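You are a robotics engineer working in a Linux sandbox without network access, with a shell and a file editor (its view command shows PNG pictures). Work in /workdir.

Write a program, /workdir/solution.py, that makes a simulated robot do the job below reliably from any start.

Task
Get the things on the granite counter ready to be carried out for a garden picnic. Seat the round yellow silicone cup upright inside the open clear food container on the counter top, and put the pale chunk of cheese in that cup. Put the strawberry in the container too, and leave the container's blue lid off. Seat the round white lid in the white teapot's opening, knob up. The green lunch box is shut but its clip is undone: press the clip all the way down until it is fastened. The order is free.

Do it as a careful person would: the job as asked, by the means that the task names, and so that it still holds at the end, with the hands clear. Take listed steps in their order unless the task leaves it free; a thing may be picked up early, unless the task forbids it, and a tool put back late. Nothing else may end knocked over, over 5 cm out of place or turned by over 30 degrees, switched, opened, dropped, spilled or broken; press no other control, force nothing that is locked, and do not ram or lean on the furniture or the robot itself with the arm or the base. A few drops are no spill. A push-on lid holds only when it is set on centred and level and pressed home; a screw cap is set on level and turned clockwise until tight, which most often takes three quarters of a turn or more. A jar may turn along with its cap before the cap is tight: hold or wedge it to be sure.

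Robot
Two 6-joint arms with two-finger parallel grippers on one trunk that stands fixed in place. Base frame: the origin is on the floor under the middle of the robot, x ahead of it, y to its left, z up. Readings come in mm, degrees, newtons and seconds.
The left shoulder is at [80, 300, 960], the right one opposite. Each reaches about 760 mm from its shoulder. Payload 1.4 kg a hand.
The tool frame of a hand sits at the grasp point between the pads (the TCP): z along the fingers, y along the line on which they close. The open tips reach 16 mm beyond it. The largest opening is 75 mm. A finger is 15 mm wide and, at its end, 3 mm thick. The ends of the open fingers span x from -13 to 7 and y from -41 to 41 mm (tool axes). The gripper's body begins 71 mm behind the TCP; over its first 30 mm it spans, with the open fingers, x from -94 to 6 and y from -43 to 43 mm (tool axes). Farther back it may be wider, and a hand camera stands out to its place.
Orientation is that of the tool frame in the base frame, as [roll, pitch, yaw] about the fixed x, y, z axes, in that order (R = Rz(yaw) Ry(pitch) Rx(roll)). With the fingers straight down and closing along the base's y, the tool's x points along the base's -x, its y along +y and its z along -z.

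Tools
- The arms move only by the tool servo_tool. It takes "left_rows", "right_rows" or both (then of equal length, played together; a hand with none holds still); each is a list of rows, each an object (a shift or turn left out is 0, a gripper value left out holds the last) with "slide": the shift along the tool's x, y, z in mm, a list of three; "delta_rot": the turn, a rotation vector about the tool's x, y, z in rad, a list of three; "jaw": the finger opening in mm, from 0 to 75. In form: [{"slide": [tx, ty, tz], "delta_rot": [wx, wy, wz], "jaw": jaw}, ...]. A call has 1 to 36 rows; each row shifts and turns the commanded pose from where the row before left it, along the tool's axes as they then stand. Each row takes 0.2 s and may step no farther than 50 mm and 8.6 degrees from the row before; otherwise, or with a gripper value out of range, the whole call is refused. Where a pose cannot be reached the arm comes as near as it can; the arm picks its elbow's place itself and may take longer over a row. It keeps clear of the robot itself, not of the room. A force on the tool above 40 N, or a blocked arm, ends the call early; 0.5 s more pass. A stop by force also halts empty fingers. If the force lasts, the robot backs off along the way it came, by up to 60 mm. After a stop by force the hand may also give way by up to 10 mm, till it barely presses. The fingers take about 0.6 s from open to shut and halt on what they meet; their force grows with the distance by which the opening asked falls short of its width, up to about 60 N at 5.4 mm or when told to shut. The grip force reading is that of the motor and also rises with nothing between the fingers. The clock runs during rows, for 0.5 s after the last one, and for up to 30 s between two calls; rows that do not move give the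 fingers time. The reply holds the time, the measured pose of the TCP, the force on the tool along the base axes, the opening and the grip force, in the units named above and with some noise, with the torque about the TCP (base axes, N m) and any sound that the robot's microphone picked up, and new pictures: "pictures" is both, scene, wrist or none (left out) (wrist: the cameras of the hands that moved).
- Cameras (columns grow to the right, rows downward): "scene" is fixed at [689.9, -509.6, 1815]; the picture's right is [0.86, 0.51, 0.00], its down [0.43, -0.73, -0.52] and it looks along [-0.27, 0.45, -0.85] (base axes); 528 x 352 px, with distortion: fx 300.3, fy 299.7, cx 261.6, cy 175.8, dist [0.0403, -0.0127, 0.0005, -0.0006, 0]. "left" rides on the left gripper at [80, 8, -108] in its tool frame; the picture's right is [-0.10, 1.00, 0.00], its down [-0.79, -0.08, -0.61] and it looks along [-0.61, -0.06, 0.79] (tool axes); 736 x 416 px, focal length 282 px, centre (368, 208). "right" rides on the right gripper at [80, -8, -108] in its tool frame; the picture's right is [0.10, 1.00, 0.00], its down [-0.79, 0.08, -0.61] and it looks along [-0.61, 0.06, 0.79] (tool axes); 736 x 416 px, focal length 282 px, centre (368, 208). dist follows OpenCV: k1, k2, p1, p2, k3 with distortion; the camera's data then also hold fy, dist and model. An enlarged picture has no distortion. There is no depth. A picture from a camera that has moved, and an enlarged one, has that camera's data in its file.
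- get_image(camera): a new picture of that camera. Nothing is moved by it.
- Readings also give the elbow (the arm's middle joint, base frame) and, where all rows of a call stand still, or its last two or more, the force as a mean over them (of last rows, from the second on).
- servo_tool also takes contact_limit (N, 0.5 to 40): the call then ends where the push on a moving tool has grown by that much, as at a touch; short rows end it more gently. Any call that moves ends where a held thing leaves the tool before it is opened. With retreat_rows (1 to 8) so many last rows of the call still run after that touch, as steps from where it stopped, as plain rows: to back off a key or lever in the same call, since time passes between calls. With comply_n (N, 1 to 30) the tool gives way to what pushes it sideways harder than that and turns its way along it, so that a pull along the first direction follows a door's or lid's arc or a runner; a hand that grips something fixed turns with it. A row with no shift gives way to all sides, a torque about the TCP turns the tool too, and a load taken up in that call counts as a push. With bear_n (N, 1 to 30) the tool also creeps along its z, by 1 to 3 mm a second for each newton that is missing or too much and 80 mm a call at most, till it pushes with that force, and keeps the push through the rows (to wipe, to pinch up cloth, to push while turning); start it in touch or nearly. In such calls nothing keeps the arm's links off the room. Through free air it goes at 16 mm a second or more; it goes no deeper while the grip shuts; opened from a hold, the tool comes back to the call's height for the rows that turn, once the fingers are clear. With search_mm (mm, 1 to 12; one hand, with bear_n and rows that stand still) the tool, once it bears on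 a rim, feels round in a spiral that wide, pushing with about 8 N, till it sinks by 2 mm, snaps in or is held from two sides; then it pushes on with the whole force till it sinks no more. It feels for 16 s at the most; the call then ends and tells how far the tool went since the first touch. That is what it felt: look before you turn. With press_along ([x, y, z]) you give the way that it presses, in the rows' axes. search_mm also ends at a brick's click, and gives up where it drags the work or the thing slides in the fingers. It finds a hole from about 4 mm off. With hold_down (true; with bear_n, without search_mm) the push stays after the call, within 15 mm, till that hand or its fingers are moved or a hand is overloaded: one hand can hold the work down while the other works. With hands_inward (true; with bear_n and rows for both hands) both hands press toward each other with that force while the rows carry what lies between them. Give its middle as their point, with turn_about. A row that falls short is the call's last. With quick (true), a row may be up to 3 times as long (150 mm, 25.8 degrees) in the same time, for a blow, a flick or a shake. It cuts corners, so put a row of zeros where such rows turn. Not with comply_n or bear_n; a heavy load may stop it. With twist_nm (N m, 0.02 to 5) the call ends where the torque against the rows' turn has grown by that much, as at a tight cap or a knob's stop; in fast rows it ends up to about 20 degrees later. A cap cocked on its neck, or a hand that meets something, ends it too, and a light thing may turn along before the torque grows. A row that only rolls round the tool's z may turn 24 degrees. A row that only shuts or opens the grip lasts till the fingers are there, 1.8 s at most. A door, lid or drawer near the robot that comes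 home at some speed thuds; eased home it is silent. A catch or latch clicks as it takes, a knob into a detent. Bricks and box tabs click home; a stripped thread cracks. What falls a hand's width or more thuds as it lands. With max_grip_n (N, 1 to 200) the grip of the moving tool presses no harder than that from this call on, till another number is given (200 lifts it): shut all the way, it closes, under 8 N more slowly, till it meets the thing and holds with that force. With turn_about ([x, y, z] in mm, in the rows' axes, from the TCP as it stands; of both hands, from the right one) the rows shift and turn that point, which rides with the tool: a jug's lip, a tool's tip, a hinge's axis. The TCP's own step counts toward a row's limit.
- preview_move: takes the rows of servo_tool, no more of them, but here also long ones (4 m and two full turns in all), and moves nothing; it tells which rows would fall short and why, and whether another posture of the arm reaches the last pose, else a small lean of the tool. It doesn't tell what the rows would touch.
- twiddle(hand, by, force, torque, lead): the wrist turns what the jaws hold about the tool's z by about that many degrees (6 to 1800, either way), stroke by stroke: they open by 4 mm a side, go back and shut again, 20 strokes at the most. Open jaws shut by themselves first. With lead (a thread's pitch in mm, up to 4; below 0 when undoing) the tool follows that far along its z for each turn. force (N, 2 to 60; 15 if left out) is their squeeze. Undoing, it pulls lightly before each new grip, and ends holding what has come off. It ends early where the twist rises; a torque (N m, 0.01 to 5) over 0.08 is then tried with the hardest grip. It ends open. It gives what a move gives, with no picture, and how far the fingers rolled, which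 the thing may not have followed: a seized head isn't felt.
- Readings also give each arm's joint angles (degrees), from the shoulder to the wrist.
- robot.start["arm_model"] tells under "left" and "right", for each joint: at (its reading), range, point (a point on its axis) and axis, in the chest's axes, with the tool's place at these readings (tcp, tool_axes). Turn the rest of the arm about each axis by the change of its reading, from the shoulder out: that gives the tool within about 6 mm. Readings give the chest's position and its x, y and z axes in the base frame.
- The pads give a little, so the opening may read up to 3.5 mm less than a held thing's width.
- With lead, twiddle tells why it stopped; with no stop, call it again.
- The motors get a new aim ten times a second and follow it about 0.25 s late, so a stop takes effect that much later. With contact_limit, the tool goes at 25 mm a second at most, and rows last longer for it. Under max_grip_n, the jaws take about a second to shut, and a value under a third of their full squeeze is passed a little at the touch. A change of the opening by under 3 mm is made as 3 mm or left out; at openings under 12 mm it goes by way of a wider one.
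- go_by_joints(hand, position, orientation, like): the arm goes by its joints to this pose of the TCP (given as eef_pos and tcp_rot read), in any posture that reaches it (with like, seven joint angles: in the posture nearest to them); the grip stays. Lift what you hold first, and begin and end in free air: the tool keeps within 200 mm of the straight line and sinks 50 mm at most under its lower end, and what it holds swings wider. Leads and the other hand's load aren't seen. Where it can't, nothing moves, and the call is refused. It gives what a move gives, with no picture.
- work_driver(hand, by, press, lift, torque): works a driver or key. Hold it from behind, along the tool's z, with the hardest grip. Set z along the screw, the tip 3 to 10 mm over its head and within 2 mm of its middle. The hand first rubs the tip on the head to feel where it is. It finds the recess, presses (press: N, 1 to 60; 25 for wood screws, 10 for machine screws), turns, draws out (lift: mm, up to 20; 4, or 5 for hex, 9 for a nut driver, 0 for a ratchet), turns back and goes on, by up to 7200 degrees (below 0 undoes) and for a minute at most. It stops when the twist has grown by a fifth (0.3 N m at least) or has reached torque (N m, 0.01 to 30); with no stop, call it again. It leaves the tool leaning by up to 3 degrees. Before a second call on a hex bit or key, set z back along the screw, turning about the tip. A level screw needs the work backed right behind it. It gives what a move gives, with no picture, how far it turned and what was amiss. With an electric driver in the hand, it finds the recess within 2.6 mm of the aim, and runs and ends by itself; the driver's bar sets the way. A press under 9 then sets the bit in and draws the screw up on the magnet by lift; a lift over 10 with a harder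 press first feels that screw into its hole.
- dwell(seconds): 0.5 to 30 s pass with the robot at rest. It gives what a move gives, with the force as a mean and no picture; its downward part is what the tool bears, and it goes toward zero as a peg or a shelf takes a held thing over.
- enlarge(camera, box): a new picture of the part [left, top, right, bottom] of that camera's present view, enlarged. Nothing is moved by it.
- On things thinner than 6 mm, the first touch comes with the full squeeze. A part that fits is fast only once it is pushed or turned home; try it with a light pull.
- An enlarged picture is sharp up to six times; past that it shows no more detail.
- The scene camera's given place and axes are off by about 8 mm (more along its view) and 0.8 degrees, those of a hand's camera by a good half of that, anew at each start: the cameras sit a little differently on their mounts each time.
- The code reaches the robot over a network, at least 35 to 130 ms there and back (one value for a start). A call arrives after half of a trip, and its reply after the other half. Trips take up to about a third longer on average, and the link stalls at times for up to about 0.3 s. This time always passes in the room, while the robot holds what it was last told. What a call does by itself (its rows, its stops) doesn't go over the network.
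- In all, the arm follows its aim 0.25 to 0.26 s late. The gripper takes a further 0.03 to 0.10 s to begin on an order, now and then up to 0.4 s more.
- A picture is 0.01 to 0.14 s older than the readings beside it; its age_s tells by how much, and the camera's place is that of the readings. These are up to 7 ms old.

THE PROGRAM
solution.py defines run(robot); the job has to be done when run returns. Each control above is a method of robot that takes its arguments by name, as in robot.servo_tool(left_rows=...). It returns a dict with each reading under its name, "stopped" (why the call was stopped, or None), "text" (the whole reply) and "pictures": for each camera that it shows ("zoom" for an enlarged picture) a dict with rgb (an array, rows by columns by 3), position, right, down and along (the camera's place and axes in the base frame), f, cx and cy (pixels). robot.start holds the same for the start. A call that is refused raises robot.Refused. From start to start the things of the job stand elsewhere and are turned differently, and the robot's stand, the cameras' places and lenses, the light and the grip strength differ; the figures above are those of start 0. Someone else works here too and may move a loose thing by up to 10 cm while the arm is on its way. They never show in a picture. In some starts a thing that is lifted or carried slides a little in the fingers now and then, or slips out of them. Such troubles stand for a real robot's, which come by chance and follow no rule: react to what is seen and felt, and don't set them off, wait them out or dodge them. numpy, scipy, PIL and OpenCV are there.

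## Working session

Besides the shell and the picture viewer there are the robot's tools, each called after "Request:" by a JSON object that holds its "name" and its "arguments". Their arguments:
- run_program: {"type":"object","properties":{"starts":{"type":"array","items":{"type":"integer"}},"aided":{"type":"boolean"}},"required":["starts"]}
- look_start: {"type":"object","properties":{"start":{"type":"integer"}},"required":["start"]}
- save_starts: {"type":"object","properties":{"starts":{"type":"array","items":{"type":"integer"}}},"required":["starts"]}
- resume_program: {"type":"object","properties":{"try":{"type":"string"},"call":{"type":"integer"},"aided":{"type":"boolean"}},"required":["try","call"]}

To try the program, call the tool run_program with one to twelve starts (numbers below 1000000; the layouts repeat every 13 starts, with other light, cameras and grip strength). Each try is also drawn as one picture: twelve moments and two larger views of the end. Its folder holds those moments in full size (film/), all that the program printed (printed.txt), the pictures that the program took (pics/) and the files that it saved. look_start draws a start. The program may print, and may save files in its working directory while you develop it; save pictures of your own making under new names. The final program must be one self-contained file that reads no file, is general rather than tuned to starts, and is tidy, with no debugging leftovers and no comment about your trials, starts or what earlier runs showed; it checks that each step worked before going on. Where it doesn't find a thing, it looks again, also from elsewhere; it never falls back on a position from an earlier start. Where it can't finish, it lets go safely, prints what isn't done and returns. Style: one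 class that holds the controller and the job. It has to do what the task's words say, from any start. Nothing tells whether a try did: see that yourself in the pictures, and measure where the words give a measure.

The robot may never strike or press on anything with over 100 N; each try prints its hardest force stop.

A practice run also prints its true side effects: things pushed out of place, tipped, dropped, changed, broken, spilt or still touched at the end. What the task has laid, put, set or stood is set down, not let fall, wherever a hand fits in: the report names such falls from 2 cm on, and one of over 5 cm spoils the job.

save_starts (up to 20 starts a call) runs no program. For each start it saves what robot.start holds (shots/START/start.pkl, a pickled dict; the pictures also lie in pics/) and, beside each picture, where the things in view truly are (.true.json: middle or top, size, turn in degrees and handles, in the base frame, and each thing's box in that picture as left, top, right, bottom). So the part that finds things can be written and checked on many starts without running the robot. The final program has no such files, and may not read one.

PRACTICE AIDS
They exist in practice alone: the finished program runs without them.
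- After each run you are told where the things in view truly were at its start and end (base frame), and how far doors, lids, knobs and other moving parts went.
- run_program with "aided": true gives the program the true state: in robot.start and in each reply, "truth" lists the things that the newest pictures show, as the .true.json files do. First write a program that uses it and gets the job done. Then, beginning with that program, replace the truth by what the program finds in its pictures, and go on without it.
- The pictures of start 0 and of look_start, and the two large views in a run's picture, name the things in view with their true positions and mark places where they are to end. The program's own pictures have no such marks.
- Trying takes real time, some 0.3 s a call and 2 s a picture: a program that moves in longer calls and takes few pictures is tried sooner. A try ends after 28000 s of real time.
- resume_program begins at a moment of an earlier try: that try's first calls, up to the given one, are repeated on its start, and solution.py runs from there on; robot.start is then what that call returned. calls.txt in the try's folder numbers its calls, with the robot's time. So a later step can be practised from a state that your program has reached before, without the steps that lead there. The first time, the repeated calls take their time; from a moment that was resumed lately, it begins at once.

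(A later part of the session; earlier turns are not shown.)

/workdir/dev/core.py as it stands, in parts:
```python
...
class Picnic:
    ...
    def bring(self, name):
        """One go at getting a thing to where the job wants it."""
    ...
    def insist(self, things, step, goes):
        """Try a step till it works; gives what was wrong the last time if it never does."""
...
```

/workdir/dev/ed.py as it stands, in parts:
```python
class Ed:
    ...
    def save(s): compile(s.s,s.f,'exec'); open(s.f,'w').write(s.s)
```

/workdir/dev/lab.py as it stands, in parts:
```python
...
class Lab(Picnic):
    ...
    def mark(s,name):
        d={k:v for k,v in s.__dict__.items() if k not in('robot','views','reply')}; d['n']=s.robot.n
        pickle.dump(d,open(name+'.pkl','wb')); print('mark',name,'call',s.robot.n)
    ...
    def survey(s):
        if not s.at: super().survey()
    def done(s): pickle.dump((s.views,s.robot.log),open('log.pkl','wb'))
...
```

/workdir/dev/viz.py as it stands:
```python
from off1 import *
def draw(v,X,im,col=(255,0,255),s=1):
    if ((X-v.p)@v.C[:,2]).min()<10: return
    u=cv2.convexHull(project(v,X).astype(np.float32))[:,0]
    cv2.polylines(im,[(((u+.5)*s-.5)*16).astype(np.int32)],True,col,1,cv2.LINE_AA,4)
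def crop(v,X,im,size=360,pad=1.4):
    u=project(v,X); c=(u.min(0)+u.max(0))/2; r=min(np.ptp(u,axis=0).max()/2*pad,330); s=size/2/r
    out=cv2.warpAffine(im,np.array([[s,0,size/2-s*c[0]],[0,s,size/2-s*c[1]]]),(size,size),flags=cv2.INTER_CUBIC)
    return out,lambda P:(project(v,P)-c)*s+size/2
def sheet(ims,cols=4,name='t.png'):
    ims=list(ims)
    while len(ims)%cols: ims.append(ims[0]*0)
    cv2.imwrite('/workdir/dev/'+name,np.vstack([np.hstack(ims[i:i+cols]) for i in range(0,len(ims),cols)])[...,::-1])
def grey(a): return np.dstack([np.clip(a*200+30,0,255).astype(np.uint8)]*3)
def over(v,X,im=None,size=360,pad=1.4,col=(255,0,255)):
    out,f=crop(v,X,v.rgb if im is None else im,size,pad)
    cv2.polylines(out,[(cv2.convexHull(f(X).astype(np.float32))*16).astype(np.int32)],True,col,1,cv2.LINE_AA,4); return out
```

Request:
{"name": "run_program", "arguments": {"starts": [100,101,102,103,104,105,106,107,108,109,110,111], "aided": false}}

```text
start 100: the program ran to its end; ended at 337 s after 192 calls; force stops 0; side effects: none; picture: runs/079_start100/film.png
truly, at the start (base frame, mm): muffin cup middle [601.0, 95.0, 930.0], turned 75.0 degrees; food container middle [575.0, -25.0, 943.0], turned -179.0 degrees; parmesan chunk middle [550.0, -133.0, 927.0], turned 112.0 degrees; strawberry middle [470.0, 9.0, 928.0], turned -108.0 degrees; teapot lid middle [497.0, -267.0, 934.0], turned 44.0 degrees; teapot middle [787.0, -275.0, 973.0], turned -67.0 degrees; lunch box clip middle [539.0, 260.0, 976.0], turned to 90.0 degrees (shut 0.0, open 90.0); dishwasher start button middle [426.0, -275.0, 835.0], slid to -0.0 (shut 0.0, open 3.0); lunch box middle [626.0, 260.0, 936.0], turned -90.0 degrees; lunch box lid middle [627.0, 262.0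, 982.0], turned to -0.0 degrees (shut 0.0, open 105.0); narrow cabinet drawer middle [631.0, 437.0, 775.0], slid to 0.0 (shut 0.0, open 400.0)
truly, at the end (base frame, mm): muffin cup middle [599.0, -27.0, 934.0], turned 80.0 degrees; food container middle [575.0, -25.0, 943.0], turned -179.0 degrees; parmesan chunk middle [600.0, -26.0, 949.0], turned 138.0 degrees; strawberry middle [550.0, -8.0, 932.0], turned -88.0 degrees; teapot lid middle [790.0, -280.0, 1043.0], turned 67.0 degrees; teapot middle [787.0, -276.0, 973.0], turned -67.0 degrees; lunch box clip middle [551.0, 260.0, 949.0], turned to 0.0 degrees (shut 0.0, open 90.0); dishwasher start button middle [426.0, -275.0, 835.0], slid to -0.0 (shut 0.0, open 3.0); lunch box lid middle [628.0, 262.0, 982.0], turned to -0.0 degrees (shut 0.0, open 105.0); lunch box middle [627.0, 260.0, 936.0], turned -90.0 degrees; narrow cabinet drawer middle [631.0, 437.0, 775.0], slid to 0.0 (shut 0.0, open 400.0)
truly, parts that move: lunch box clip turns from 0 (shut) to 90 (open) degrees: 90 at the start, -0 to 90 on the way, 0 at the end; dishwasher start button slides from 0 (shut) to 3 (open) mm: -0 at the start, -0 to -0 on the way, -0 at the end; lunch box lid turns from 0 (shut) to 105 (open) degrees: -0 at the start, -0 to -0 on the way, -0 at the end; narrow cabinet drawer slides from 0 (shut) to 400 (open) mm: 0 at the start, 0 to 0 on the way, 0 at the end; garbage disposal switch turns from -24 (shut) to 24 (open) degrees: -24 at the start, -24 to -24 on the way, -24 at the end

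start 101: the program ran to its end; ended at 341 s after 197 calls; force stops 0; side effects: none; picture: runs/079_start101/film.png
truly, at the start (base frame, mm): muffin cup middle [566.0, 143.0, 930.0], turned -14.0 degrees; food container middle [533.0, 28.0, 943.0], turned 4.0 degrees; parmesan chunk middle [417.0, 89.0, 927.0], turned 14.0 degrees; strawberry middle [426.0, 211.0, 928.0], turned 43.0 degrees; teapot lid middle [461.0, -122.0, 934.0], turned -74.0 degrees; teapot middle [676.0, -324.0, 973.0], turned -158.0 degrees; lunch box clip middle [489.0, 321.0, 976.0], turned to 90.0 degrees (shut 0.0, open 90.0); lunch box middle [576.0, 321.0, 936.0], turned -90.0 degrees; lunch box lid middle [577.0, 323.0, 982.0], turned to -0.0 degrees (shut 0.0, open 105.0); narrow cabinet drawer middle [581.0, 487.0, 775.0], slid to 0.0 (shut 0.0, open 400.0)
truly, at the end (base frame, mm): muffin cup middle [550.0, 35.0, 934.0], turned -30.0 degrees; food container middle [533.0, 28.0, 943.0], turned 4.0 degrees; parmesan chunk middle [549.0, 35.0, 951.0], turned 34.0 degrees; strawberry middle [508.0, 20.0, 932.0], turned 48.0 degrees; teapot lid middle [675.0, -324.0, 1043.0], turned -89.0 degrees; teapot middle [676.0, -325.0, 973.0], turned -158.0 degrees; lunch box clip middle [501.0, 321.0, 949.0], turned to 0.0 degrees (shut 0.0, open 90.0); lunch box lid middle [578.0, 323.0, 982.0], turned to -0.0 degrees (shut 0.0, open 105.0); lunch box middle [577.0, 321.0, 936.0], turned -90.0 degrees
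truly, parts that move: lunch box clip turns from 0 (shut) to 90 (open) degrees: 90 at the start, -0 to 90 on the way, 0 at the end; lunch box lid turns from 0 (shut) to 105 (open) degrees: -0 at the start, -0 to -0 on the way, -0 at the end; narrow cabinet drawer slides from 0 (shut) to 400 (open) mm: 0 at the start, 0 to 0 on the way, 0 at the end; garbage disposal switch turns from -24 (shut) to 24 (open) degrees: -24 at the start, -24 to -24 on the way, -24 at the end

start 102: the program ran to its end; ended at 320 s after 192 calls; force stops 0; side effects: none; picture: runs/079_start102/film.png
truly, at the start (base frame, mm): muffin cup middle [516.0, 189.0, 930.0], turned -91.0 degrees; food container middle [576.0, 64.0, 943.0], turned -79.0 degrees; parmesan chunk middle [526.0, -71.0, 927.0], turned 74.0 degrees; strawberry middle [412.0, 180.0, 928.0], turned -48.0 degrees; teapot lid middle [420.0, -165.0, 934.0], turned 12.0 degrees; teapot middle [694.0, -266.0, 973.0], turned -162.0 degrees; lunch box clip middle [489.0, 360.0, 976.0], turned to 90.0 degrees (shut 0.0, open 90.0); dishwasher start button middle [376.0, -325.0, 835.0], slid to -0.0 (shut 0.0, open 3.0); lunch box middle [576.0, 360.0, 936.0], turned -90.0 degrees; lunch box lid middle [577.0, 362.0, 982.0], turned to -0.0 degrees (shut 0.0, open 105.0); narrow cabinet drawer middle [581.0, 387.0, 775.0], slid to 0.0 (shut 0.0, open 400.0); dishwasher door middle [405.0, -122.0, 489.0], turned to 0.0 degrees (shut 0.0, open 88.0)
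truly, at the end (base frame, mm): muffin cup middle [571.0, 68.0, 934.0], turned -106.0 degrees; food container middle [576.0, 64.0, 943.0], turned -79.0 degrees; parmesan chunk middle [569.0, 67.0, 945.0], turned 25.0 degrees; strawberry middle [607.0, 36.0, 932.0], turned -46.0 degrees; teapot lid middle [690.0, -264.0, 1043.0], turned -2.0 degrees; teapot middle [694.0, -266.0, 973.0], turned -161.0 degrees; lunch box clip middle [505.0, 360.0, 949.0], turned to 0.0 degrees (shut 0.0, open 90.0); lunch box lid middle [582.0, 362.0, 982.0], turned to -0.0 degrees (shut 0.0, open 105.0); lunch box middle [581.0, 360.0, 936.0], turned -90.0 degrees
truly, parts that move: lunch box clip turns from 0 (shut) to 90 (open) degrees: 90 at the start, 0 to 90 on the way, 0 at the end; dishwasher start button slides from 0 (shut) to 3 (open) mm: -0 at the start, -0 to -0 on the way, -0 at the end; lunch box lid turns from 0 (shut) to 105 (open) degrees: -0 at the start, -0 to -0 on the way, -0 at the end; narrow cabinet drawer slides from 0 (shut) to 400 (open) mm: 0 at the start, 0 to 0 on the way, 0 at the end; dishwasher door turns from 0 (shut) to 88 (open) degrees: 0 at the start, 0 to 0 on the way, 0 at the end; double wall cupboard right door turns from 0 (shut) to 105 (open) degrees: 0 at the start, 0 to 0 on the way, 0 at the end; garbage disposal switch turns from -24 (shut) to 24 (open) degrees: -24 at the start, -24 to -24 on the way, -24 at the end

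start 103: the program ran to its end; ended at 522 s after 311 calls; force stops 0; side effects: none; picture: runs/079_start103/film.png
truly, at the start (base frame, mm): muffin cup middle [577.0, 188.0, 930.0], turned 142.0 degrees; food container middle [726.0, -9.0, 943.0], turned -11.0 degrees; parmesan chunk middle [602.0, 15.0, 927.0], turned 77.0 degrees; strawberry middle [629.0, 105.0, 928.0], turned -16.0 degrees; teapot lid middle [570.0, -153.0, 934.0], turned 100.0 degrees; teapot middle [721.0, -330.0, 973.0], turned 4.0 degrees; lunch box clip middle [639.0, 319.0, 976.0], turned to 90.0 degrees (shut 0.0, open 90.0); dishwasher start button middle [526.0, -275.0, 835.0], slid to -0.0 (shut 0.0, open 3.0); lunch box middle [726.0, 319.0, 936.0], turned -90.0 degrees; lunch box lid middle [727.0, 321.0, 982.0], turned to -0.0 degrees (shut 0.0, open 105.0); narrow cabinet drawer middle [731.0, 437.0, 775.0], slid to 0.0 (shut 0.0, open 400.0)
truly, at the end (base frame, mm): muffin cup middle [722.0, -2.0, 934.0], turned 90.0 degrees; food container middle [703.0, 4.0, 943.0], turned -16.0 degrees; parmesan chunk middle [722.0, -1.0, 947.0], turned 68.0 degrees; strawberry middle [678.0, 13.0, 932.0], turned -106.0 degrees; teapot lid middle [727.0, -328.0, 1043.0], turned 56.0 degrees; teapot middle [722.0, -330.0, 973.0], turned 4.0 degrees; lunch box clip middle [655.0, 319.0, 949.0], turned to 0.0 degrees (shut 0.0, open 90.0); dishwasher start button middle [526.0, -275.0, 835.0], slid to -0.0 (shut 0.0, open 3.0); lunch box lid middle [732.0, 321.0, 982.0], turned to -0.0 degrees (shut 0.0, open 105.0); lunch box middle [731.0, 319.0, 936.0], turned -90.0 degrees
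truly, parts that move: lunch box clip turns from 0 (shut) to 90 (open) degrees: 90 at the start, 0 to 90 on the way, 0 at the end; dishwasher start button slides from 0 (shut) to 3 (open) mm: -0 at the start, -0 to -0 on the way, -0 at the end; lunch box lid turns from 0 (shut) to 105 (open) degrees: -0 at the start, -0 to -0 on the way, -0 at the end; narrow cabinet drawer slides from 0 (shut) to 400 (open) mm: 0 at the start, 0 to 0 on the way, 0 at the end; garbage disposal switch turns from -24 (shut) to 24 (open) degrees: -24 at the start, -24 to -24 on the way, -24 at the end; dishwasher door turns from 0 (shut) to 88 (open) degrees: 0 at the start, 0 to 0 on the way, 0 at the end

start 104: the program ran to its end; ended at 314 s after 179 calls; force stops 0; side effects: none; picture: runs/079_start104/film.png
truly, at the start (base frame, mm): muffin cup middle [577.0, 217.0, 930.0], turned -76.0 degrees; food container middle [566.0, 98.0, 943.0], turned -165.0 degrees; parmesan chunk middle [406.0, 77.0, 927.0], turned -130.0 degrees; strawberry middle [430.0, 295.0, 928.0], turned 155.0 degrees; teapot lid middle [408.0, -32.0, 934.0], turned -101.0 degrees; teapot middle [615.0, -295.0, 973.0], turned 179.0 degrees; lunch box clip middle [489.0, 383.0, 976.0], turned to 90.0 degrees (shut 0.0, open 90.0); dishwasher start button middle [376.0, -325.0, 835.0], slid to -0.0 (shut 0.0, open 3.0); lunch box middle [576.0, 383.0, 936.0], turned -90.0 degrees; lunch box lid middle [577.0, 385.0, 982.0], turned to -0.0 degrees (shut 0.0, open 105.0); narrow cabinet drawer middle [581.0, 387.0, 775.0], slid to 0.0 (shut 0.0, open 400.0); dishwasher door middle [405.0, -122.0, 489.0], turned to 0.0 degrees (shut 0.0, open 88.0)
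truly, at the end (base frame, mm): muffin cup middle [580.0, 112.0, 934.0], turned -101.0 degrees; food container middle [566.0, 98.0, 943.0], turned -165.0 degrees; parmesan chunk middle [579.0, 113.0, 949.0], turned -142.0 degrees; strawberry middle [542.0, 90.0, 932.0], turned 165.0 degrees; teapot lid middle [614.0, -295.0, 1043.0], turned -144.0 degrees; teapot middle [615.0, -295.0, 973.0], turned 178.0 degrees; lunch box clip middle [501.0, 383.0, 949.0], turned to -0.0 degrees (shut 0.0, open 90.0); lunch box lid middle [578.0, 385.0, 982.0], turned to -0.0 degrees (shut 0.0, open 105.0); lunch box middle [577.0, 383.0, 936.0], turned -90.0 degrees
truly, parts that move: lunch box clip turns from 0 (shut) to 90 (open) degrees: 90 at the start, -0 to 90 on the way, -0 at the end; dishwasher start button slides from 0 (shut) to 3 (open) mm: -0 at the start, -0 to -0 on the way, -0 at the end; lunch box lid turns from 0 (shut) to 105 (open) degrees: -0 at the start, -0 to -0 on the way, -0 at the end; narrow cabinet drawer slides from 0 (shut) to 400 (open) mm: 0 at the start, 0 to 0 on the way, 0 at the end; dishwasher door turns from 0 (shut) to 88 (open) degrees: 0 at the start, 0 to 0 on the way, 0 at the end; garbage disposal switch turns from -24 (shut) to 24 (open) degrees: -24 at the start, -24 to -24 on the way, -24 at the end; toaster cancel button slides from 0 (shut) to 3 (open) mm: -0 at the start, -0 to -0 on the way, -0 at the end

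start 105: the program ran to its end; ended at 365 s after 211 calls; force stops 0; side effects: none; picture: runs/079_start105/film.png
truly, at the start (base frame, mm): muffin cup middle [635.0, 82.0, 930.0], turned -5.0 degrees; food container middle [617.0, -63.0, 943.0], turned 173.0 degrees; parmesan chunk middle [506.0, -62.0, 927.0], turned 11.0 degrees; strawberry middle [440.0, 66.0, 928.0], turned -36.0 degrees; teapot lid middle [515.0, -283.0, 934.0], turned -9.0 degrees; teapot middle [749.0, -286.0, 973.0], turned -57.0 degrees; lunch box clip middle [539.0, 252.0, 976.0], turned to 90.0 degrees (shut 0.0, open 90.0); dishwasher start button middle [426.0, -575.0, 835.0], slid to -0.0 (shut 0.0, open 3.0); lunch box middle [626.0, 252.0, 936.0], turned -90.0 degrees; lunch box lid middle [627.0, 254.0, 982.0], turned to -0.0 degrees (shut 0.0, open 105.0); narrow cabinet drawer middle [631.0, 137.0, 775.0], slid to 0.0 (shut 0.0, open 400.0); dishwasher door middle [455.0, -372.0, 489.0], turned to 0.0 degrees (shut 0.0, open 88.0)
truly, at the end (base frame, mm): muffin cup middle [640.0, -66.0, 934.0], turned -35.0 degrees; food container middle [617.0, -63.0, 943.0], turned 173.0 degrees; parmesan chunk middle [639.0, -66.0, 948.0], turned 9.0 degrees; strawberry middle [579.0, -39.0, 929.0], turned 168.0 degrees; teapot lid middle [749.0, -287.0, 1043.0], turned -9.0 degrees; teapot middle [749.0, -286.0, 973.0], turned -57.0 degrees; lunch box clip middle [550.0, 252.0, 949.0], turned to 0.0 degrees (shut 0.0, open 90.0); dishwasher start button middle [426.0, -575.0, 835.0], slid to -0.0 (shut 0.0, open 3.0); lunch box lid middle [627.0, 254.0, 982.0], turned to -0.0 degrees (shut 0.0, open 105.0); lunch box middle [627.0, 252.0, 936.0],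 turned -90.0 degrees; toaster dial middle [660.0, 619.0, 961.0], turned to 120.0 degrees (shut 0.0, open 240.0)
truly, parts that move: lunch box clip turns from 0 (shut) to 90 (open) degrees: 90 at the start, -0 to 90 on the way, 0 at the end; dishwasher start button slides from 0 (shut) to 3 (open) mm: -0 at the start, -0 to -0 on the way, -0 at the end; lunch box lid turns from 0 (shut) to 105 (open) degrees: -0 at the start, -0 to -0 on the way, -0 at the end; narrow cabinet drawer slides from 0 (shut) to 400 (open) mm: 0 at the start, 0 to 0 on the way, 0 at the end; dishwasher door turns from 0 (shut) to 88 (open) degrees: 0 at the start, 0 to 0 on the way, 0 at the end; toaster dial turns from 0 (shut) to 240 (open) degrees: 120 at the start, 120 to 120 on the way, 120 at the end; toaster cancel button slides from 0 (shut) to 3 (open) mm: -0 at the start, -0 to -0 on the way, -0 at the end; garbage disposal switch turns from -24 (shut) to 24 (open) degrees: -24 at the start, -24 to -24 on the way, -24 at the end

start 106: the program ran to its end; ended at 344 s after 187 calls; force stops 0; side effects: none; picture: runs/079_start106/film.png
truly, at the start (base frame, mm): muffin cup middle [481.0, 166.0, 930.0], turned -85.0 degrees; food container middle [579.0, -34.0, 943.0], turned 7.0 degrees; parmesan chunk middle [436.0, -98.0, 927.0], turned -79.0 degrees; strawberry middle [559.0, 67.0, 928.0], turned 6.0 degrees; teapot lid middle [467.0, -288.0, 934.0], turned 110.0 degrees; teapot middle [752.0, -237.0, 973.0], turned 20.0 degrees; lunch box clip middle [539.0, 264.0, 976.0], turned to 90.0 degrees (shut 0.0, open 90.0); dishwasher start button middle [426.0, -475.0, 835.0], slid to -0.0 (shut 0.0, open 3.0); lunch box middle [626.0,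 264.0, 936.0], turned -90.0 degrees; lunch box lid middle [627.0, 266.0, 982.0], turned to -0.0 degrees (shut 0.0, open 105.0); narrow cabinet drawer middle [631.0, 237.0, 775.0], slid to 0.0 (shut 0.0, open 400.0); dishwasher door middle [455.0, -272.0, 489.0], turned to 0.0 degrees (shut 0.0, open 88.0)
truly, at the end (base frame, mm): muffin cup middle [580.0, -34.0, 934.0], turned -137.0 degrees; food container middle [579.0, -34.0, 943.0], turned 7.0 degrees; parmesan chunk middle [580.0, -33.0, 948.0], turned -48.0 degrees; strawberry middle [613.0, -61.0, 933.0], turned -30.0 degrees; teapot lid middle [754.0, -234.0, 1043.0], turned 131.0 degrees; teapot middle [752.0, -236.0, 973.0], turned 19.0 degrees; lunch box clip middle [556.0, 264.0, 949.0], turned to 0.0 degrees (shut 0.0, open 90.0); dishwasher start button middle [426.0, -475.0, 835.0], slid to -0.0 (shut 0.0, open 3.0); lunch box lid middle [633.0, 266.0, 982.0], turned to -0.0 degrees (shut 0.0, open 105.0); lunch box middle [632.0, 264.0, 936.0], turned -90.0 degrees
truly, parts that move: lunch box clip turns from 0 (shut) to 90 (open) degrees: 90 at the start, -0 to 90 on the way, 0 at the end; dishwasher start button slides from 0 (shut) to 3 (open) mm: -0 at the start, -0 to -0 on the way, -0 at the end; lunch box lid turns from 0 (shut) to 105 (open) degrees: -0 at the start, -0 to -0 on the way, -0 at the end; narrow cabinet drawer slides from 0 (shut) to 400 (open) mm: 0 at the start, 0 to 0 on the way, 0 at the end; dishwasher door turns from 0 (shut) to 88 (open) degrees: 0 at the start, 0 to 0 on the way, 0 at the end; toaster cancel button slides from 0 (shut) to 3 (open) mm: -0 at the start, -0 to -0 on the way, -0 at the end; garbage disposal switch turns from -24 (shut) to 24 (open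) degrees: -24 at the start, -24 to -24 on the way, -24 at the end

start 107: the program ran to its end; ended at 314 s after 190 calls; force stops 0; side effects: none; picture: runs/079_start107/film.png
truly, at the start (base frame, mm): muffin cup middle [531.0, 244.0, 930.0], turned -18.0 degrees; food container middle [662.0, 124.0, 943.0], turned 115.0 degrees; parmesan chunk middle [520.0, 51.0, 927.0], turned -31.0 degrees; strawberry middle [467.0, 134.0, 928.0], turned 0.0 degrees; teapot lid middle [419.0, -221.0, 934.0], turned -2.0 degrees; teapot middle [679.0, -236.0, 973.0], turned -53.0 degrees; lunch box clip middle [591.0, 360.0, 976.0], turned to 90.0 degrees (shut 0.0, open 90.0); dishwasher start button middle [326.0, -275.0, 835.0], slid to -0.0 (shut 0.0, open 3.0); narrow cabinet drawer middle [531.0, 437.0, 775.0], slid to 0.0 (shut 0.0, open 400.0); lunch box lid middle [679.0, 362.0, 982.0], turned to -0.0 degrees (shut 0.0, open 105.0); lunch box middle [678.0, 360.0, 936.0], turned -90.0 degrees; carrot end middle [530.0, -560.0, 706.0], turned 10.0 degrees
truly, at the end (base frame, mm): muffin cup middle [664.0, 104.0, 934.0], turned -6.0 degrees; food container middle [662.0, 124.0, 943.0], turned 115.0 degrees; parmesan chunk middle [663.0, 105.0, 946.0], turned -6.0 degrees; strawberry middle [659.0, 150.0, 932.0], turned -23.0 degrees; teapot lid middle [685.0, -238.0, 1043.0], turned 15.0 degrees; teapot middle [679.0, -237.0, 973.0], turned -52.0 degrees; lunch box clip middle [609.0, 361.0, 949.0], turned to -0.0 degrees (shut 0.0, open 90.0); lunch box lid middle [686.0, 362.0, 982.0], turned to -0.0 degrees (shut 0.0, open 105.0); narrow cabinet drawer middle [531.0, 437.0, 775.0], slid to 0.0 (shut 0.0, open 400.0); lunch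 box middle [685.0, 360.0, 936.0], turned -90.0 degrees
truly, parts that move: lunch box clip turns from 0 (shut) to 90 (open) degrees: 90 at the start, -0 to 90 on the way, -0 at the end; dishwasher start button slides from 0 (shut) to 3 (open) mm: -0 at the start, -0 to -0 on the way, -0 at the end; narrow cabinet drawer slides from 0 (shut) to 400 (open) mm: 0 at the start, 0 to 0 on the way, 0 at the end; lunch box lid turns from 0 (shut) to 105 (open) degrees: -0 at the start, -0 to -0 on the way, -0 at the end; sink tip-out front turns from 0 (shut) to 38 (open) degrees: -0 at the start, -0 to -0 on the way, -0 at the end; garbage disposal switch turns from -24 (shut) to 24 (open) degrees: -24 at the start, -24 to -24 on the way, -24 at the end

start 108: the program ran to its end; ended at 317 s after 181 calls; force stops 0; side effects: none; picture: runs/079_start108/film.png
truly, at the start (base frame, mm): muffin cup middle [490.0, 100.0, 930.0], turned 100.0 degrees; food container middle [619.0, -80.0, 943.0], turned -85.0 degrees; parmesan chunk middle [432.0, -13.0, 927.0], turned 89.0 degrees; strawberry middle [509.0, -24.0, 928.0], turned 119.0 degrees; teapot lid middle [470.0, -195.0, 934.0], turned -55.0 degrees; teapot middle [698.0, -313.0, 973.0], turned -114.0 degrees; lunch box clip middle [539.0, 234.0, 976.0], turned to 90.0 degrees (shut 0.0, open 90.0); dishwasher start button middle [426.0, -475.0, 835.0], slid to -0.0 (shut 0.0, open 3.0); lunch box middle [626.0, 234.0, 936.0], turned -90.0 degrees; lunch box lid middle [627.0, 236.0, 982.0], turned to -0.0 degrees (shut 0.0, open 105.0); narrow cabinet drawer middle [631.0, 237.0, 775.0], slid to 0.0 (shut 0.0, open 400.0); dishwasher door middle [455.0, -272.0, 489.0], turned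 to 0.0 degrees (shut 0.0, open 88.0)
truly, at the end (base frame, mm): muffin cup middle [620.0, -62.0, 934.0], turned 84.0 degrees; food container middle [619.0, -80.0, 943.0], turned -85.0 degrees; parmesan chunk middle [621.0, -63.0, 951.0], turned 21.0 degrees; strawberry middle [644.0, -106.0, 932.0], turned 90.0 degrees; teapot lid middle [694.0, -315.0, 1043.0], turned -71.0 degrees; teapot middle [698.0, -313.0, 973.0], turned -114.0 degrees; lunch box clip middle [554.0, 234.0, 949.0], turned to 0.0 degrees (shut 0.0, open 90.0); dishwasher start button middle [426.0, -475.0, 835.0], slid to -0.0 (shut 0.0, open 3.0); lunch box lid middle [631.0, 236.0, 982.0], turned to -0.0 degrees (shut 0.0, open 105.0); lunch box middle [630.0, 234.0, 936.0], turned -90.0 degrees; toaster cancel button middle [666.0, 649.0, 961.0], slid to -0.0 (shut 0.0, open 3.0)
truly, parts that move: lunch box clip turns from 0 (shut) to 90 (open) degrees: 90 at the start, 0 to 90 on the way, 0 at the end; dishwasher start button slides from 0 (shut) to 3 (open) mm: -0 at the start, -0 to -0 on the way, -0 at the end; lunch box lid turns from 0 (shut) to 105 (open) degrees: -0 at the start, -0 to -0 on the way, -0 at the end; narrow cabinet drawer slides from 0 (shut) to 400 (open) mm: 0 at the start, 0 to 0 on the way, 0 at the end; dishwasher door turns from 0 (shut) to 88 (open) degrees: 0 at the start, 0 to 0 on the way, 0 at the end; toaster cancel button slides from 0 (shut) to 3 (open) mm: -0 at the start, -0 to -0 on the way, -0 at the end; garbage disposal switch turns from -24 (shut) to 24 (open) degrees: -24 at the start, -24 to -24 on the way, -24 at the end

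start 109: the program ran to its end; ended at 401 s after 216 calls; force stops 0; side effects: none; picture: runs/079_start109/film.png
truly, at the start (base frame, mm): muffin cup middle [650.0, 190.0, 930.0], turned 46.0 degrees; food container middle [616.0, 47.0, 943.0], turned -161.0 degrees; parmesan chunk middle [454.0, 131.0, 927.0], turned -176.0 degrees; strawberry middle [453.0, 232.0, 928.0], turned -64.0 degrees; teapot lid middle [507.0, -127.0, 934.0], turned -154.0 degrees; teapot middle [650.0, -166.0, 973.0], turned -90.0 degrees; lunch box clip middle [539.0, 370.0, 976.0], turned to 90.0 degrees (shut 0.0, open 90.0); dishwasher start button middle [426.0, -325.0, 835.0], slid to -0.0 (shut 0.0, open 3.0); lunch box middle [626.0, 370.0, 936.0], turned -90.0 degrees; lunch box lid middle [627.0, 372.0, 982.0], turned to -0.0 degrees (shut 0.0, open 105.0); narrow cabinet drawer middle [631.0, 387.0, 775.0], slid to 0.0 (shut 0.0, open 400.0)
truly, at the end (base frame, mm): muffin cup middle [632.0, 49.0, 934.0], turned 5.0 degrees; food container middle [616.0, 47.0, 943.0], turned -161.0 degrees; parmesan chunk middle [631.0, 49.0, 949.0], turned 143.0 degrees; strawberry middle [577.0, 30.0, 929.0], turned -138.0 degrees; teapot lid middle [653.0, -169.0, 1043.0], turned -155.0 degrees; teapot middle [650.0, -166.0, 973.0], turned -90.0 degrees; lunch box clip middle [555.0, 370.0, 949.0], turned to 0.0 degrees (shut 0.0, open 90.0); dishwasher start button middle [426.0, -325.0, 835.0], slid to -0.0 (shut 0.0, open 3.0); lunch box lid middle [632.0, 372.0, 982.0], turned to -0.0 degrees (shut 0.0, open 105.0); lunch box middle [631.0, 370.0, 936.0], turned -90.0 degrees; narrow cabinet drawer middle [631.0, 387.0, 775.0], slid to 0.0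 (shut 0.0, open 400.0)
truly, parts that move: lunch box clip turns from 0 (shut) to 90 (open) degrees: 90 at the start, -0 to 90 on the way, 0 at the end; dishwasher start button slides from 0 (shut) to 3 (open) mm: -0 at the start, -0 to -0 on the way, -0 at the end; lunch box lid turns from 0 (shut) to 105 (open) degrees: -0 at the start, -0 to -0 on the way, -0 at the end; narrow cabinet drawer slides from 0 (shut) to 400 (open) mm: 0 at the start, 0 to 0 on the way, 0 at the end; garbage disposal switch turns from -24 (shut) to 24 (open) degrees: -24 at the start, -24 to -24 on the way, -24 at the end

start 110: the program ran to its end; ended at 311 s after 184 calls; force stops 0; side effects: none; picture: runs/079_start110/film.png
truly, at the start (base frame, mm): muffin cup middle [601.0, 159.0, 930.0], turned 20.0 degrees; food container middle [552.0, 43.0, 943.0], turned -8.0 degrees; parmesan chunk middle [415.0, 53.0, 927.0], turned 166.0 degrees; strawberry middle [408.0, 195.0, 928.0], turned -22.0 degrees; teapot lid middle [467.0, -99.0, 934.0], turned 7.0 degrees; teapot middle [682.0, -249.0, 973.0], turned 25.0 degrees; lunch box clip middle [489.0, 367.0, 976.0], turned to 90.0 degrees (shut 0.0, open 90.0); dishwasher start button middle [376.0, -325.0, 835.0], slid to -0.0 (shut 0.0, open 3.0); lunch box middle [576.0, 367.0, 936.0], turned -90.0 degrees; lunch box lid middle [577.0, 369.0, 982.0], turned to -0.0 degrees (shut 0.0, open 105.0); narrow cabinet drawer middle [581.0, 387.0, 775.0], slid to 0.0 (shut 0.0, open 400.0); dishwasher door middle [405.0, -122.0, 489.0], turned to 0.0 degrees (shut 0.0, open 88.0)
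truly, at the end (base frame, mm): muffin cup middle [571.0, 45.0, 934.0], turned 20.0 degrees; food container middle [552.0, 43.0, 943.0], turned -8.0 degrees; parmesan chunk middle [570.0, 45.0, 947.0], turned 152.0 degrees; strawberry middle [512.0, 41.0, 932.0], turned -48.0 degrees; teapot lid middle [686.0, -246.0, 1043.0], turned -7.0 degrees; teapot middle [682.0, -249.0, 973.0], turned 25.0 degrees; lunch box clip middle [506.0, 367.0, 949.0], turned to 0.0 degrees (shut 0.0, open 90.0); lunch box lid middle [583.0, 369.0, 982.0], turned to -0.0 degrees (shut 0.0, open 105.0); dishwasher start button middle [376.0, -325.0, 835.0], slid to -0.0 (shut 0.0, open 3.0); lunch box middle [583.0, 367.0, 936.0], turned -90.0 degrees
truly, parts that move: lunch box clip turns from 0 (shut) to 90 (open) degrees: 90 at the start, -0 to 90 on the way, 0 at the end; dishwasher start button slides from 0 (shut) to 3 (open) mm: -0 at the start, -0 to -0 on the way, -0 at the end; lunch box lid turns from 0 (shut) to 105 (open) degrees: -0 at the start, -0 to -0 on the way, -0 at the end; narrow cabinet drawer slides from 0 (shut) to 400 (open) mm: 0 at the start, 0 to 0 on the way, 0 at the end; dishwasher door turns from 0 (shut) to 88 (open) degrees: 0 at the start, 0 to 0 on the way, 0 at the end; garbage disposal switch turns from -24 (shut) to 24 (open) degrees: -24 at the start, -24 to -24 on the way, -24 at the end; toaster cancel button slides from 0 (shut) to 3 (open) mm: -0 at the start, -0 to -0 on the way, -0 at the end

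start 111: the program ran to its end; ended at 399 s after 233 calls; force stops 0; side effects: none; picture: runs/079_start111/film.png
truly, at the start (base frame, mm): muffin cup middle [557.0, 131.0, 930.0], turned -97.0 degrees; food container middle [550.0, -13.0, 943.0], turned -90.0 degrees; parmesan chunk middle [451.0, -68.0, 927.0], turned 146.0 degrees; strawberry middle [409.0, 111.0, 928.0], turned 90.0 degrees; teapot lid middle [452.0, -312.0, 934.0], turned 179.0 degrees; teapot middle [646.0, -264.0, 973.0], turned -55.0 degrees; lunch box clip middle [489.0, 297.0, 976.0], turned to 90.0 degrees (shut 0.0, open 90.0); dishwasher start button middle [376.0, -275.0, 835.0], slid to -0.0 (shut 0.0, open 3.0); lunch box middle [576.0, 297.0, 936.0], turned -90.0 degrees; lunch box lid middle [577.0, 299.0, 982.0], turned to -0.0 degrees (shut 0.0, open 105.0); narrow cabinet drawer middle [581.0, 437.0, 775.0], slid to 0.0 (shut 0.0, open 400.0)
truly, at the end (base frame, mm): muffin cup middle [553.0, -35.0, 934.0], turned -144.0 degrees; food container middle [550.0, -13.0, 943.0], turned -90.0 degrees; parmesan chunk middle [553.0, -35.0, 951.0], turned 156.0 degrees; strawberry middle [562.0, 19.0, 932.0], turned 95.0 degrees; teapot lid middle [452.0, -312.0, 934.0], turned 179.0 degrees; teapot middle [646.0, -264.0, 973.0], turned -55.0 degrees; lunch box clip middle [501.0, 297.0, 949.0], turned to -0.0 degrees (shut 0.0, open 90.0); lunch box lid middle [578.0, 299.0, 982.0], turned to -0.0 degrees (shut 0.0, open 105.0); lunch box middle [577.0, 297.0, 936.0], turned -90.0 degrees
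truly, parts that move: lunch box clip turns from 0 (shut) to 90 (open) degrees: 90 at the start, -0 to 90 on the way, -0 at the end; dishwasher start button slides from 0 (shut) to 3 (open) mm: -0 at the start, -0 to -0 on the way, -0 at the end; lunch box lid turns from 0 (shut) to 105 (open) degrees: -0 at the start, -0 to -0 on the way, -0 at the end; narrow cabinet drawer slides from 0 (shut) to 400 (open) mm: 0 at the start, 0 to 0 on the way, 0 at the end; garbage disposal switch turns from -24 (shut) to 24 (open) degrees: -24 at the start, -24 to -24 on the way, -24 at the end; dishwasher door turns from 0 (shut) to 88 (open) degrees: 0 at the start, 0 to 0 on the way, 0 at the end
Not done: the lid is not in the teapot (the lid is not where it was).
```

```bash
cd /workdir; ls runs/079_start111 runs/079_start111/pics | head -100; cat runs/079_start111/printed.txt; sed -n 1,70p runs/079_start111/calls.txt | cut -c1-150
```

```text
runs/079_start111:
calls.txt
film
film.png
pics
printed.txt
solution.py

runs/079_start111/pics:
000_left.json
000_left.png
000_right.json
000_right.png
000_scene.json
000_scene.png
008_left.json
008_left.png
011_left.json
011_left.png
013_left.json
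013_left.png
016_left.json
016_left.png
019_left.json
019_left.png
021_left.json
021_left.png
026_right.json
026_right.png
028_right.json
028_right.png
031_right.json
031_right.png
033_right.json
033_right.png
036_right.json
036_right.png
038_right.json
038_right.png
043_right.json
043_right.png
046_right.json
046_right.png
051_right.json
051_right.png
055_right.json
055_right.png
057_right.json
057_right.png
060_right.json
060_right.png
063_right.json
063_right.png
066_right.json
066_right.png
070_right.json
070_right.png
072_right.json
072_right.png
075_right.json
075_right.png
078_right.json
078_right.png
080_right.json
080_right.png
085_right.json
085_right.png
088_right.json
088_right.png
090_right.json
090_right.png
094_right.json
094_right.png
096_right.json
096_right.png
101_right.json
101_right.png
103_right.json
103_right.png
106_right.json
106_right.png
109_right.json
109_right.png
113_right.json
113_right.png
117_right.json
117_right.png
119_right.json
119_right.png
122_right.json
122_right.png
124_right.json
124_right.png
127_right.json
127_right.png
131_right.json
131_right.png
133_right.json
133_right.png
136_right.json
Not done: the lid is not in the teapot (the lid is not where it was).
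1 2.4 s servo_tool
2 4.1 s servo_tool
3 6.5 s servo_tool
4 8.2 s servo_tool
5 10.0 s servo_tool
6 11.3 s servo_tool
7 11.4 s get_image
8 13.1 s servo_tool
9 13.2 s get_image
10 16.1 s servo_tool
11 16.2 s get_image
12 20.1 s servo_tool
13 20.2 s get_image
14 27.0 s servo_tool
15 27.0 s get_image
16 31.6 s servo_tool
17 31.6 s get_image
18 35.4 s servo_tool
19 37.1 s servo_tool
20 38.5 s servo_tool
21 38.5 s get_image
22 40.1 s servo_tool
23 40.1 s get_image
24 42.8 s servo_tool
25 42.9 s get_image
26 46.9 s servo_tool
27 46.9 s get_image
28 53.7 s servo_tool
29 53.7 s get_image
30 58.3 s servo_tool
31 58.4 s get_image
32 62.1 s servo_tool
33 73.0 s servo_tool
34 73.1 s get_image
35 75.7 s servo_tool
36 76.5 s servo_tool
37 76.5 s get_image
38 78.7 s servo_tool
39 79.4 s servo_tool
40 80.2 s servo_tool
41 80.2 s get_image
42 82.4 s servo_tool
43 87.3 s servo_tool
44 87.3 s get_image
45 90.4 s servo_tool
46 90.4 s get_image
47 97.2 s servo_tool
48 97.3 s get_image
49 99.5 s servo_tool
50 100.3 s servo_tool
51 100.3 s get_image
52 102.6 s servo_tool
53 102.7 s get_image
54 104.9 s servo_tool
55 109.9 s servo_tool
56 109.9 s get_image
57 113.0 s servo_tool
58 113.1 s get_image
59 119.7 s servo_tool
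60 119.7 s get_image
61 122.0 s servo_tool
62 122.7 s servo_tool
63 122.8 s get_image
64 125.0 s servo_tool
65 125.1 s get_image
66 127.2 s servo_tool
67 128.0 s servo_tool
68 132.9 s servo_tool
69 132.9 s get_image
70 135.9 s servo_tool
```

View /workdir/runs/079_start111/film.png

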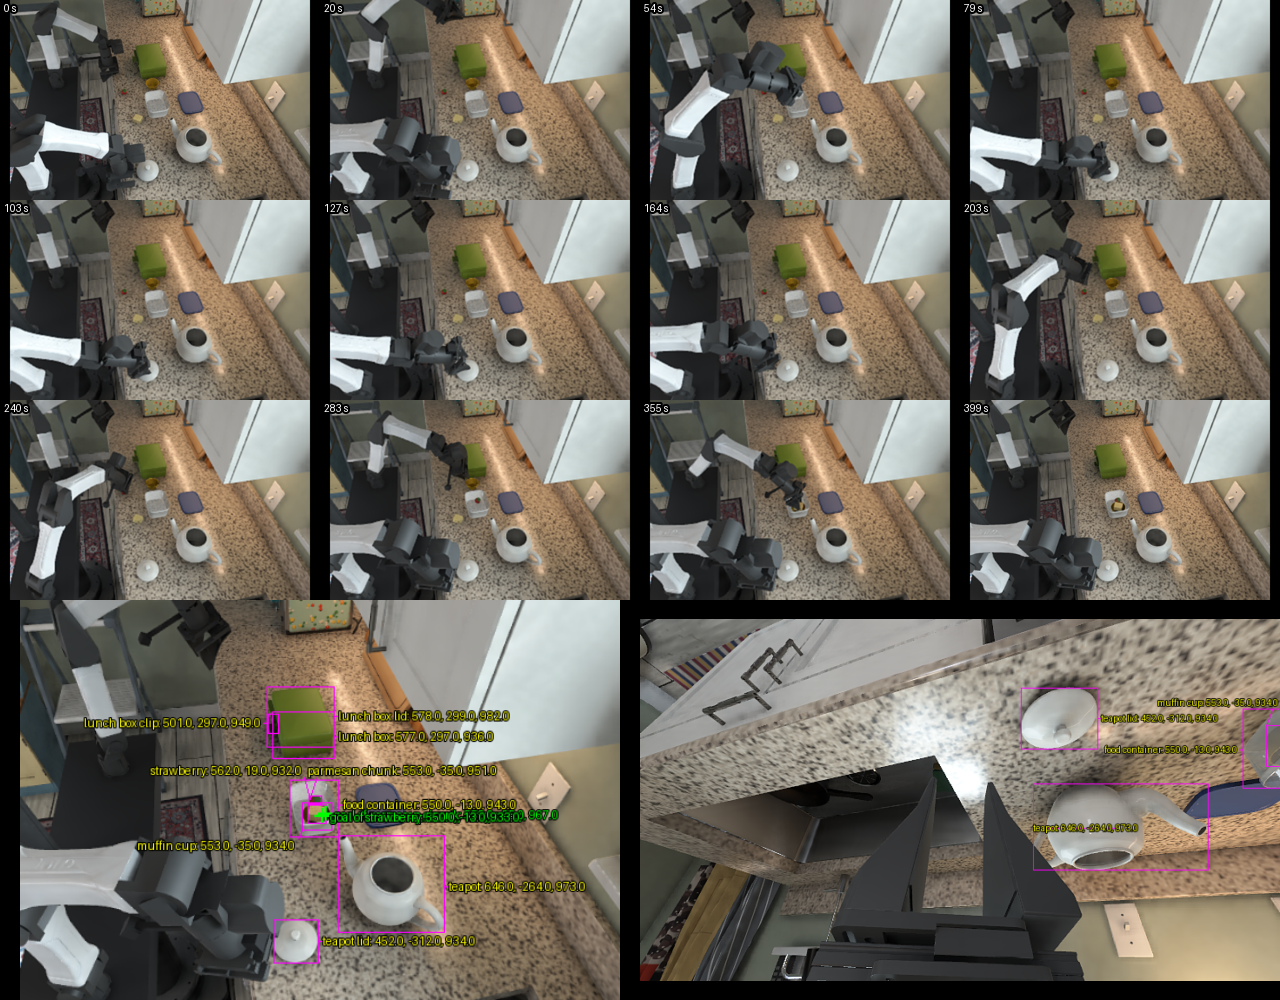

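```bash
cd /workdir && python3 -c "
from PIL import Image
ims=[Image.open(f'runs/079_start111/pics/{n:03d}_right.png') for n in (43,46,51,55,57,60)]
W,H=ims[0].size
o=Image.new('RGB',(2*W,3*H))
for i,m in enumerate(ims): o.paste(m,(i%2*W,i//2*H))
o.save('dev/t.png')"; cat dev/full_wrapper.py; cat dev/v4.py
```

```text
import sys
sys.path.insert(0,'/workdir/dev')
from lab import *
def run(robot):
    out=sys.stdout; sys.stdout=open('log.txt','w',buffering=1)
    c=Lab(robot); t=time.process_time()
    try: c.do_job()
    except BaseException:
        import traceback; traceback.print_exc(file=sys.stdout); raise
    finally:
        c.done(); print('END calls',c.robot.n,'cpu',int(time.process_time()-t)); sys.stdout.close(); sys.stdout=out
        print(''.join(l for l in open('log.txt') if l.startswith(('TROUBLE','Not','END')))[:600])
from viz import *
# whole views with the believed things drawn in: RUN:n ...
ims=[]; C={}
for a in sys.argv[1:]:
    run,ns=a.split(':')
    if run not in C: C[run]=pickle.load(open(f'/workdir/runs/{run}/log.pkl','rb'))[0]
    for n in ns.split(','):
        v=SimpleNamespace(**min(C[run],key=lambda d:abs(d['n']-int(n)))); n=str(v.n); im=v.rgb.copy()
        for k,at in v.at.items():
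            draw(v,placed(THINGS[k].hull,at),im)
            if k=='teapot':
                X=placed(THINGS[k].extras[:,:3],at)
                for u,d in zip(project(v,X),(X-v.p)@v.C[:,2]):
                    if d>10: cv2.circle(im,tuple(u.astype(int).tolist()),3,(0,255,0),-1)
        cv2.putText(im,run[:3]+run[9:]+':'+n,(4,22),0,.7,(255,0,0),2); ims.append(cv2.resize(im,None,fx=.7,fy=.7,interpolation=cv2.INTER_AREA))
sheet(ims,3)
```

View /workdir/dev/t.png

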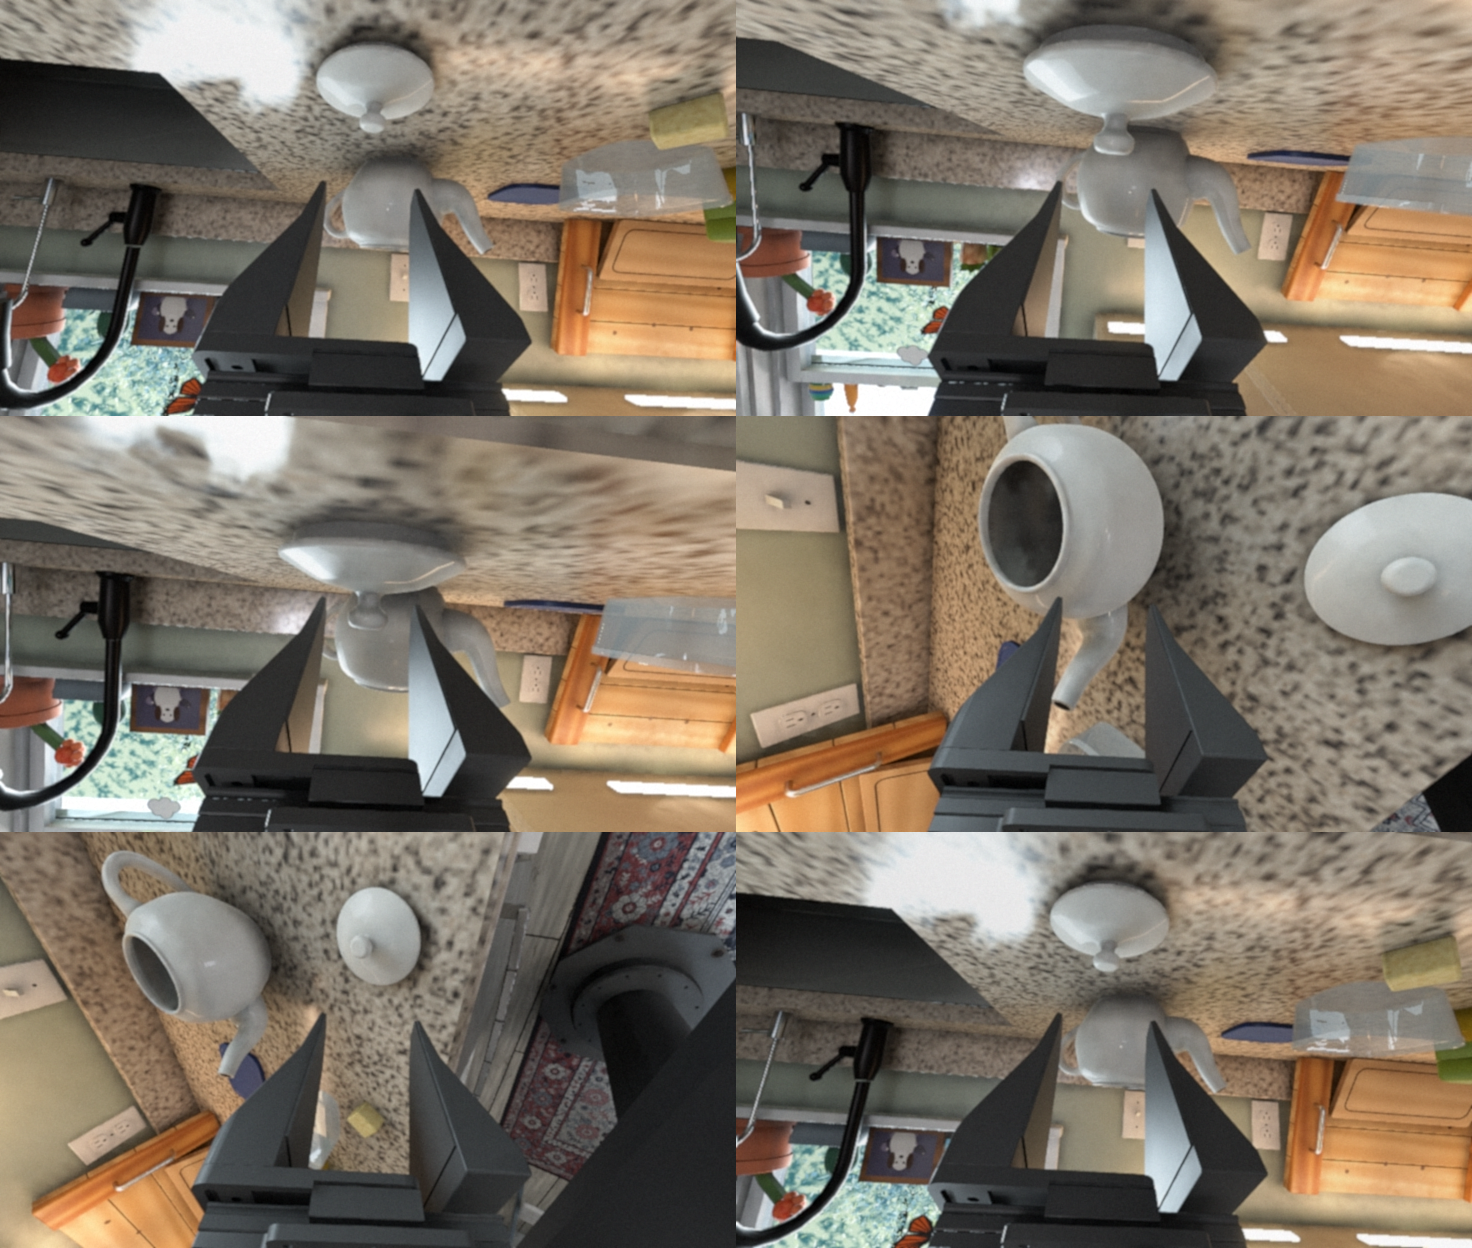

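```bash
cd /workdir && cat > solution.py <<'E'
import sys
sys.path.insert(0,'/workdir/dev')
from lab import *
def run(robot):
    out=sys.stdout; sys.stdout=open('log.txt','w',buffering=1)
    c=Lab(robot)
    try:
        c.survey(); c.mark('surveyed')
        print(c.insist(('lid','teapot'), lambda: c.bring('lid'), 2))
    finally:
        c.done(); sys.stdout.close(); sys.stdout=out
E
```

```text
(no output)
```

Request:
{"name": "run_program", "arguments": {"starts": [111], "aided": true}}

```text
start 111: the program ran to its end; ended at 106 s after 54 calls; force stops 0; side effects: none; picture: runs/080_start111/film.png
truly, at the start (base frame, mm): muffin cup middle [557.0, 131.0, 930.0], turned -97.0 degrees; food container middle [550.0, -13.0, 943.0], turned -90.0 degrees; parmesan chunk middle [451.0, -68.0, 927.0], turned 146.0 degrees; strawberry middle [409.0, 111.0, 928.0], turned 90.0 degrees; teapot lid middle [452.0, -312.0, 934.0], turned 179.0 degrees; teapot middle [646.0, -264.0, 973.0], turned -55.0 degrees; lunch box clip middle [489.0, 297.0, 976.0], turned to 90.0 degrees (shut 0.0, open 90.0); dishwasher start button middle [376.0, -275.0, 835.0], slid to -0.0 (shut 0.0, open 3.0); lunch box middle [576.0, 297.0, 936.0], turned -90.0 degrees; lunch box lid middle [577.0, 299.0, 982.0], turned to -0.0 degrees (shut 0.0, open 105.0); narrow cabinet drawer middle [581.0, 437.0, 775.0], slid to 0.0 (shut 0.0, open 400.0)
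truly, at the end (base frame, mm): muffin cup middle [557.0, 131.0, 930.0], turned -97.0 degrees; food container middle [550.0, -13.0, 943.0], turned -90.0 degrees; parmesan chunk middle [451.0, -68.0, 927.0], turned 146.0 degrees; strawberry middle [409.0, 111.0, 928.0], turned 90.0 degrees; teapot lid middle [452.0, -312.0, 934.0], turned 179.0 degrees; teapot middle [646.0, -264.0, 973.0], turned -55.0 degrees; lunch box clip middle [489.0, 297.0, 976.0], turned to 90.0 degrees (shut 0.0, open 90.0); lunch box lid middle [577.0, 299.0, 982.0], turned to -0.0 degrees (shut 0.0, open 105.0); lunch box middle [576.0, 297.0, 936.0], turned -90.0 degrees; lid middle [720.0, -13.0, 919.0], turned -90.0 degrees
truly, parts that move: lunch box clip turns from 0 (shut) to 90 (open) degrees: 90 at the start, 90 to 90 on the way, 90 at the end; dishwasher start button slides from 0 (shut) to 3 (open) mm: -0 at the start, -0 to -0 on the way, -0 at the end; lunch box lid turns from 0 (shut) to 105 (open) degrees: -0 at the start, -0 to -0 on the way, -0 at the end; narrow cabinet drawer slides from 0 (shut) to 400 (open) mm: 0 at the start, 0 to 0 on the way, 0 at the end; garbage disposal switch turns from -24 (shut) to 24 (open) degrees: -24 at the start, -24 to -24 on the way, -24 at the end
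```

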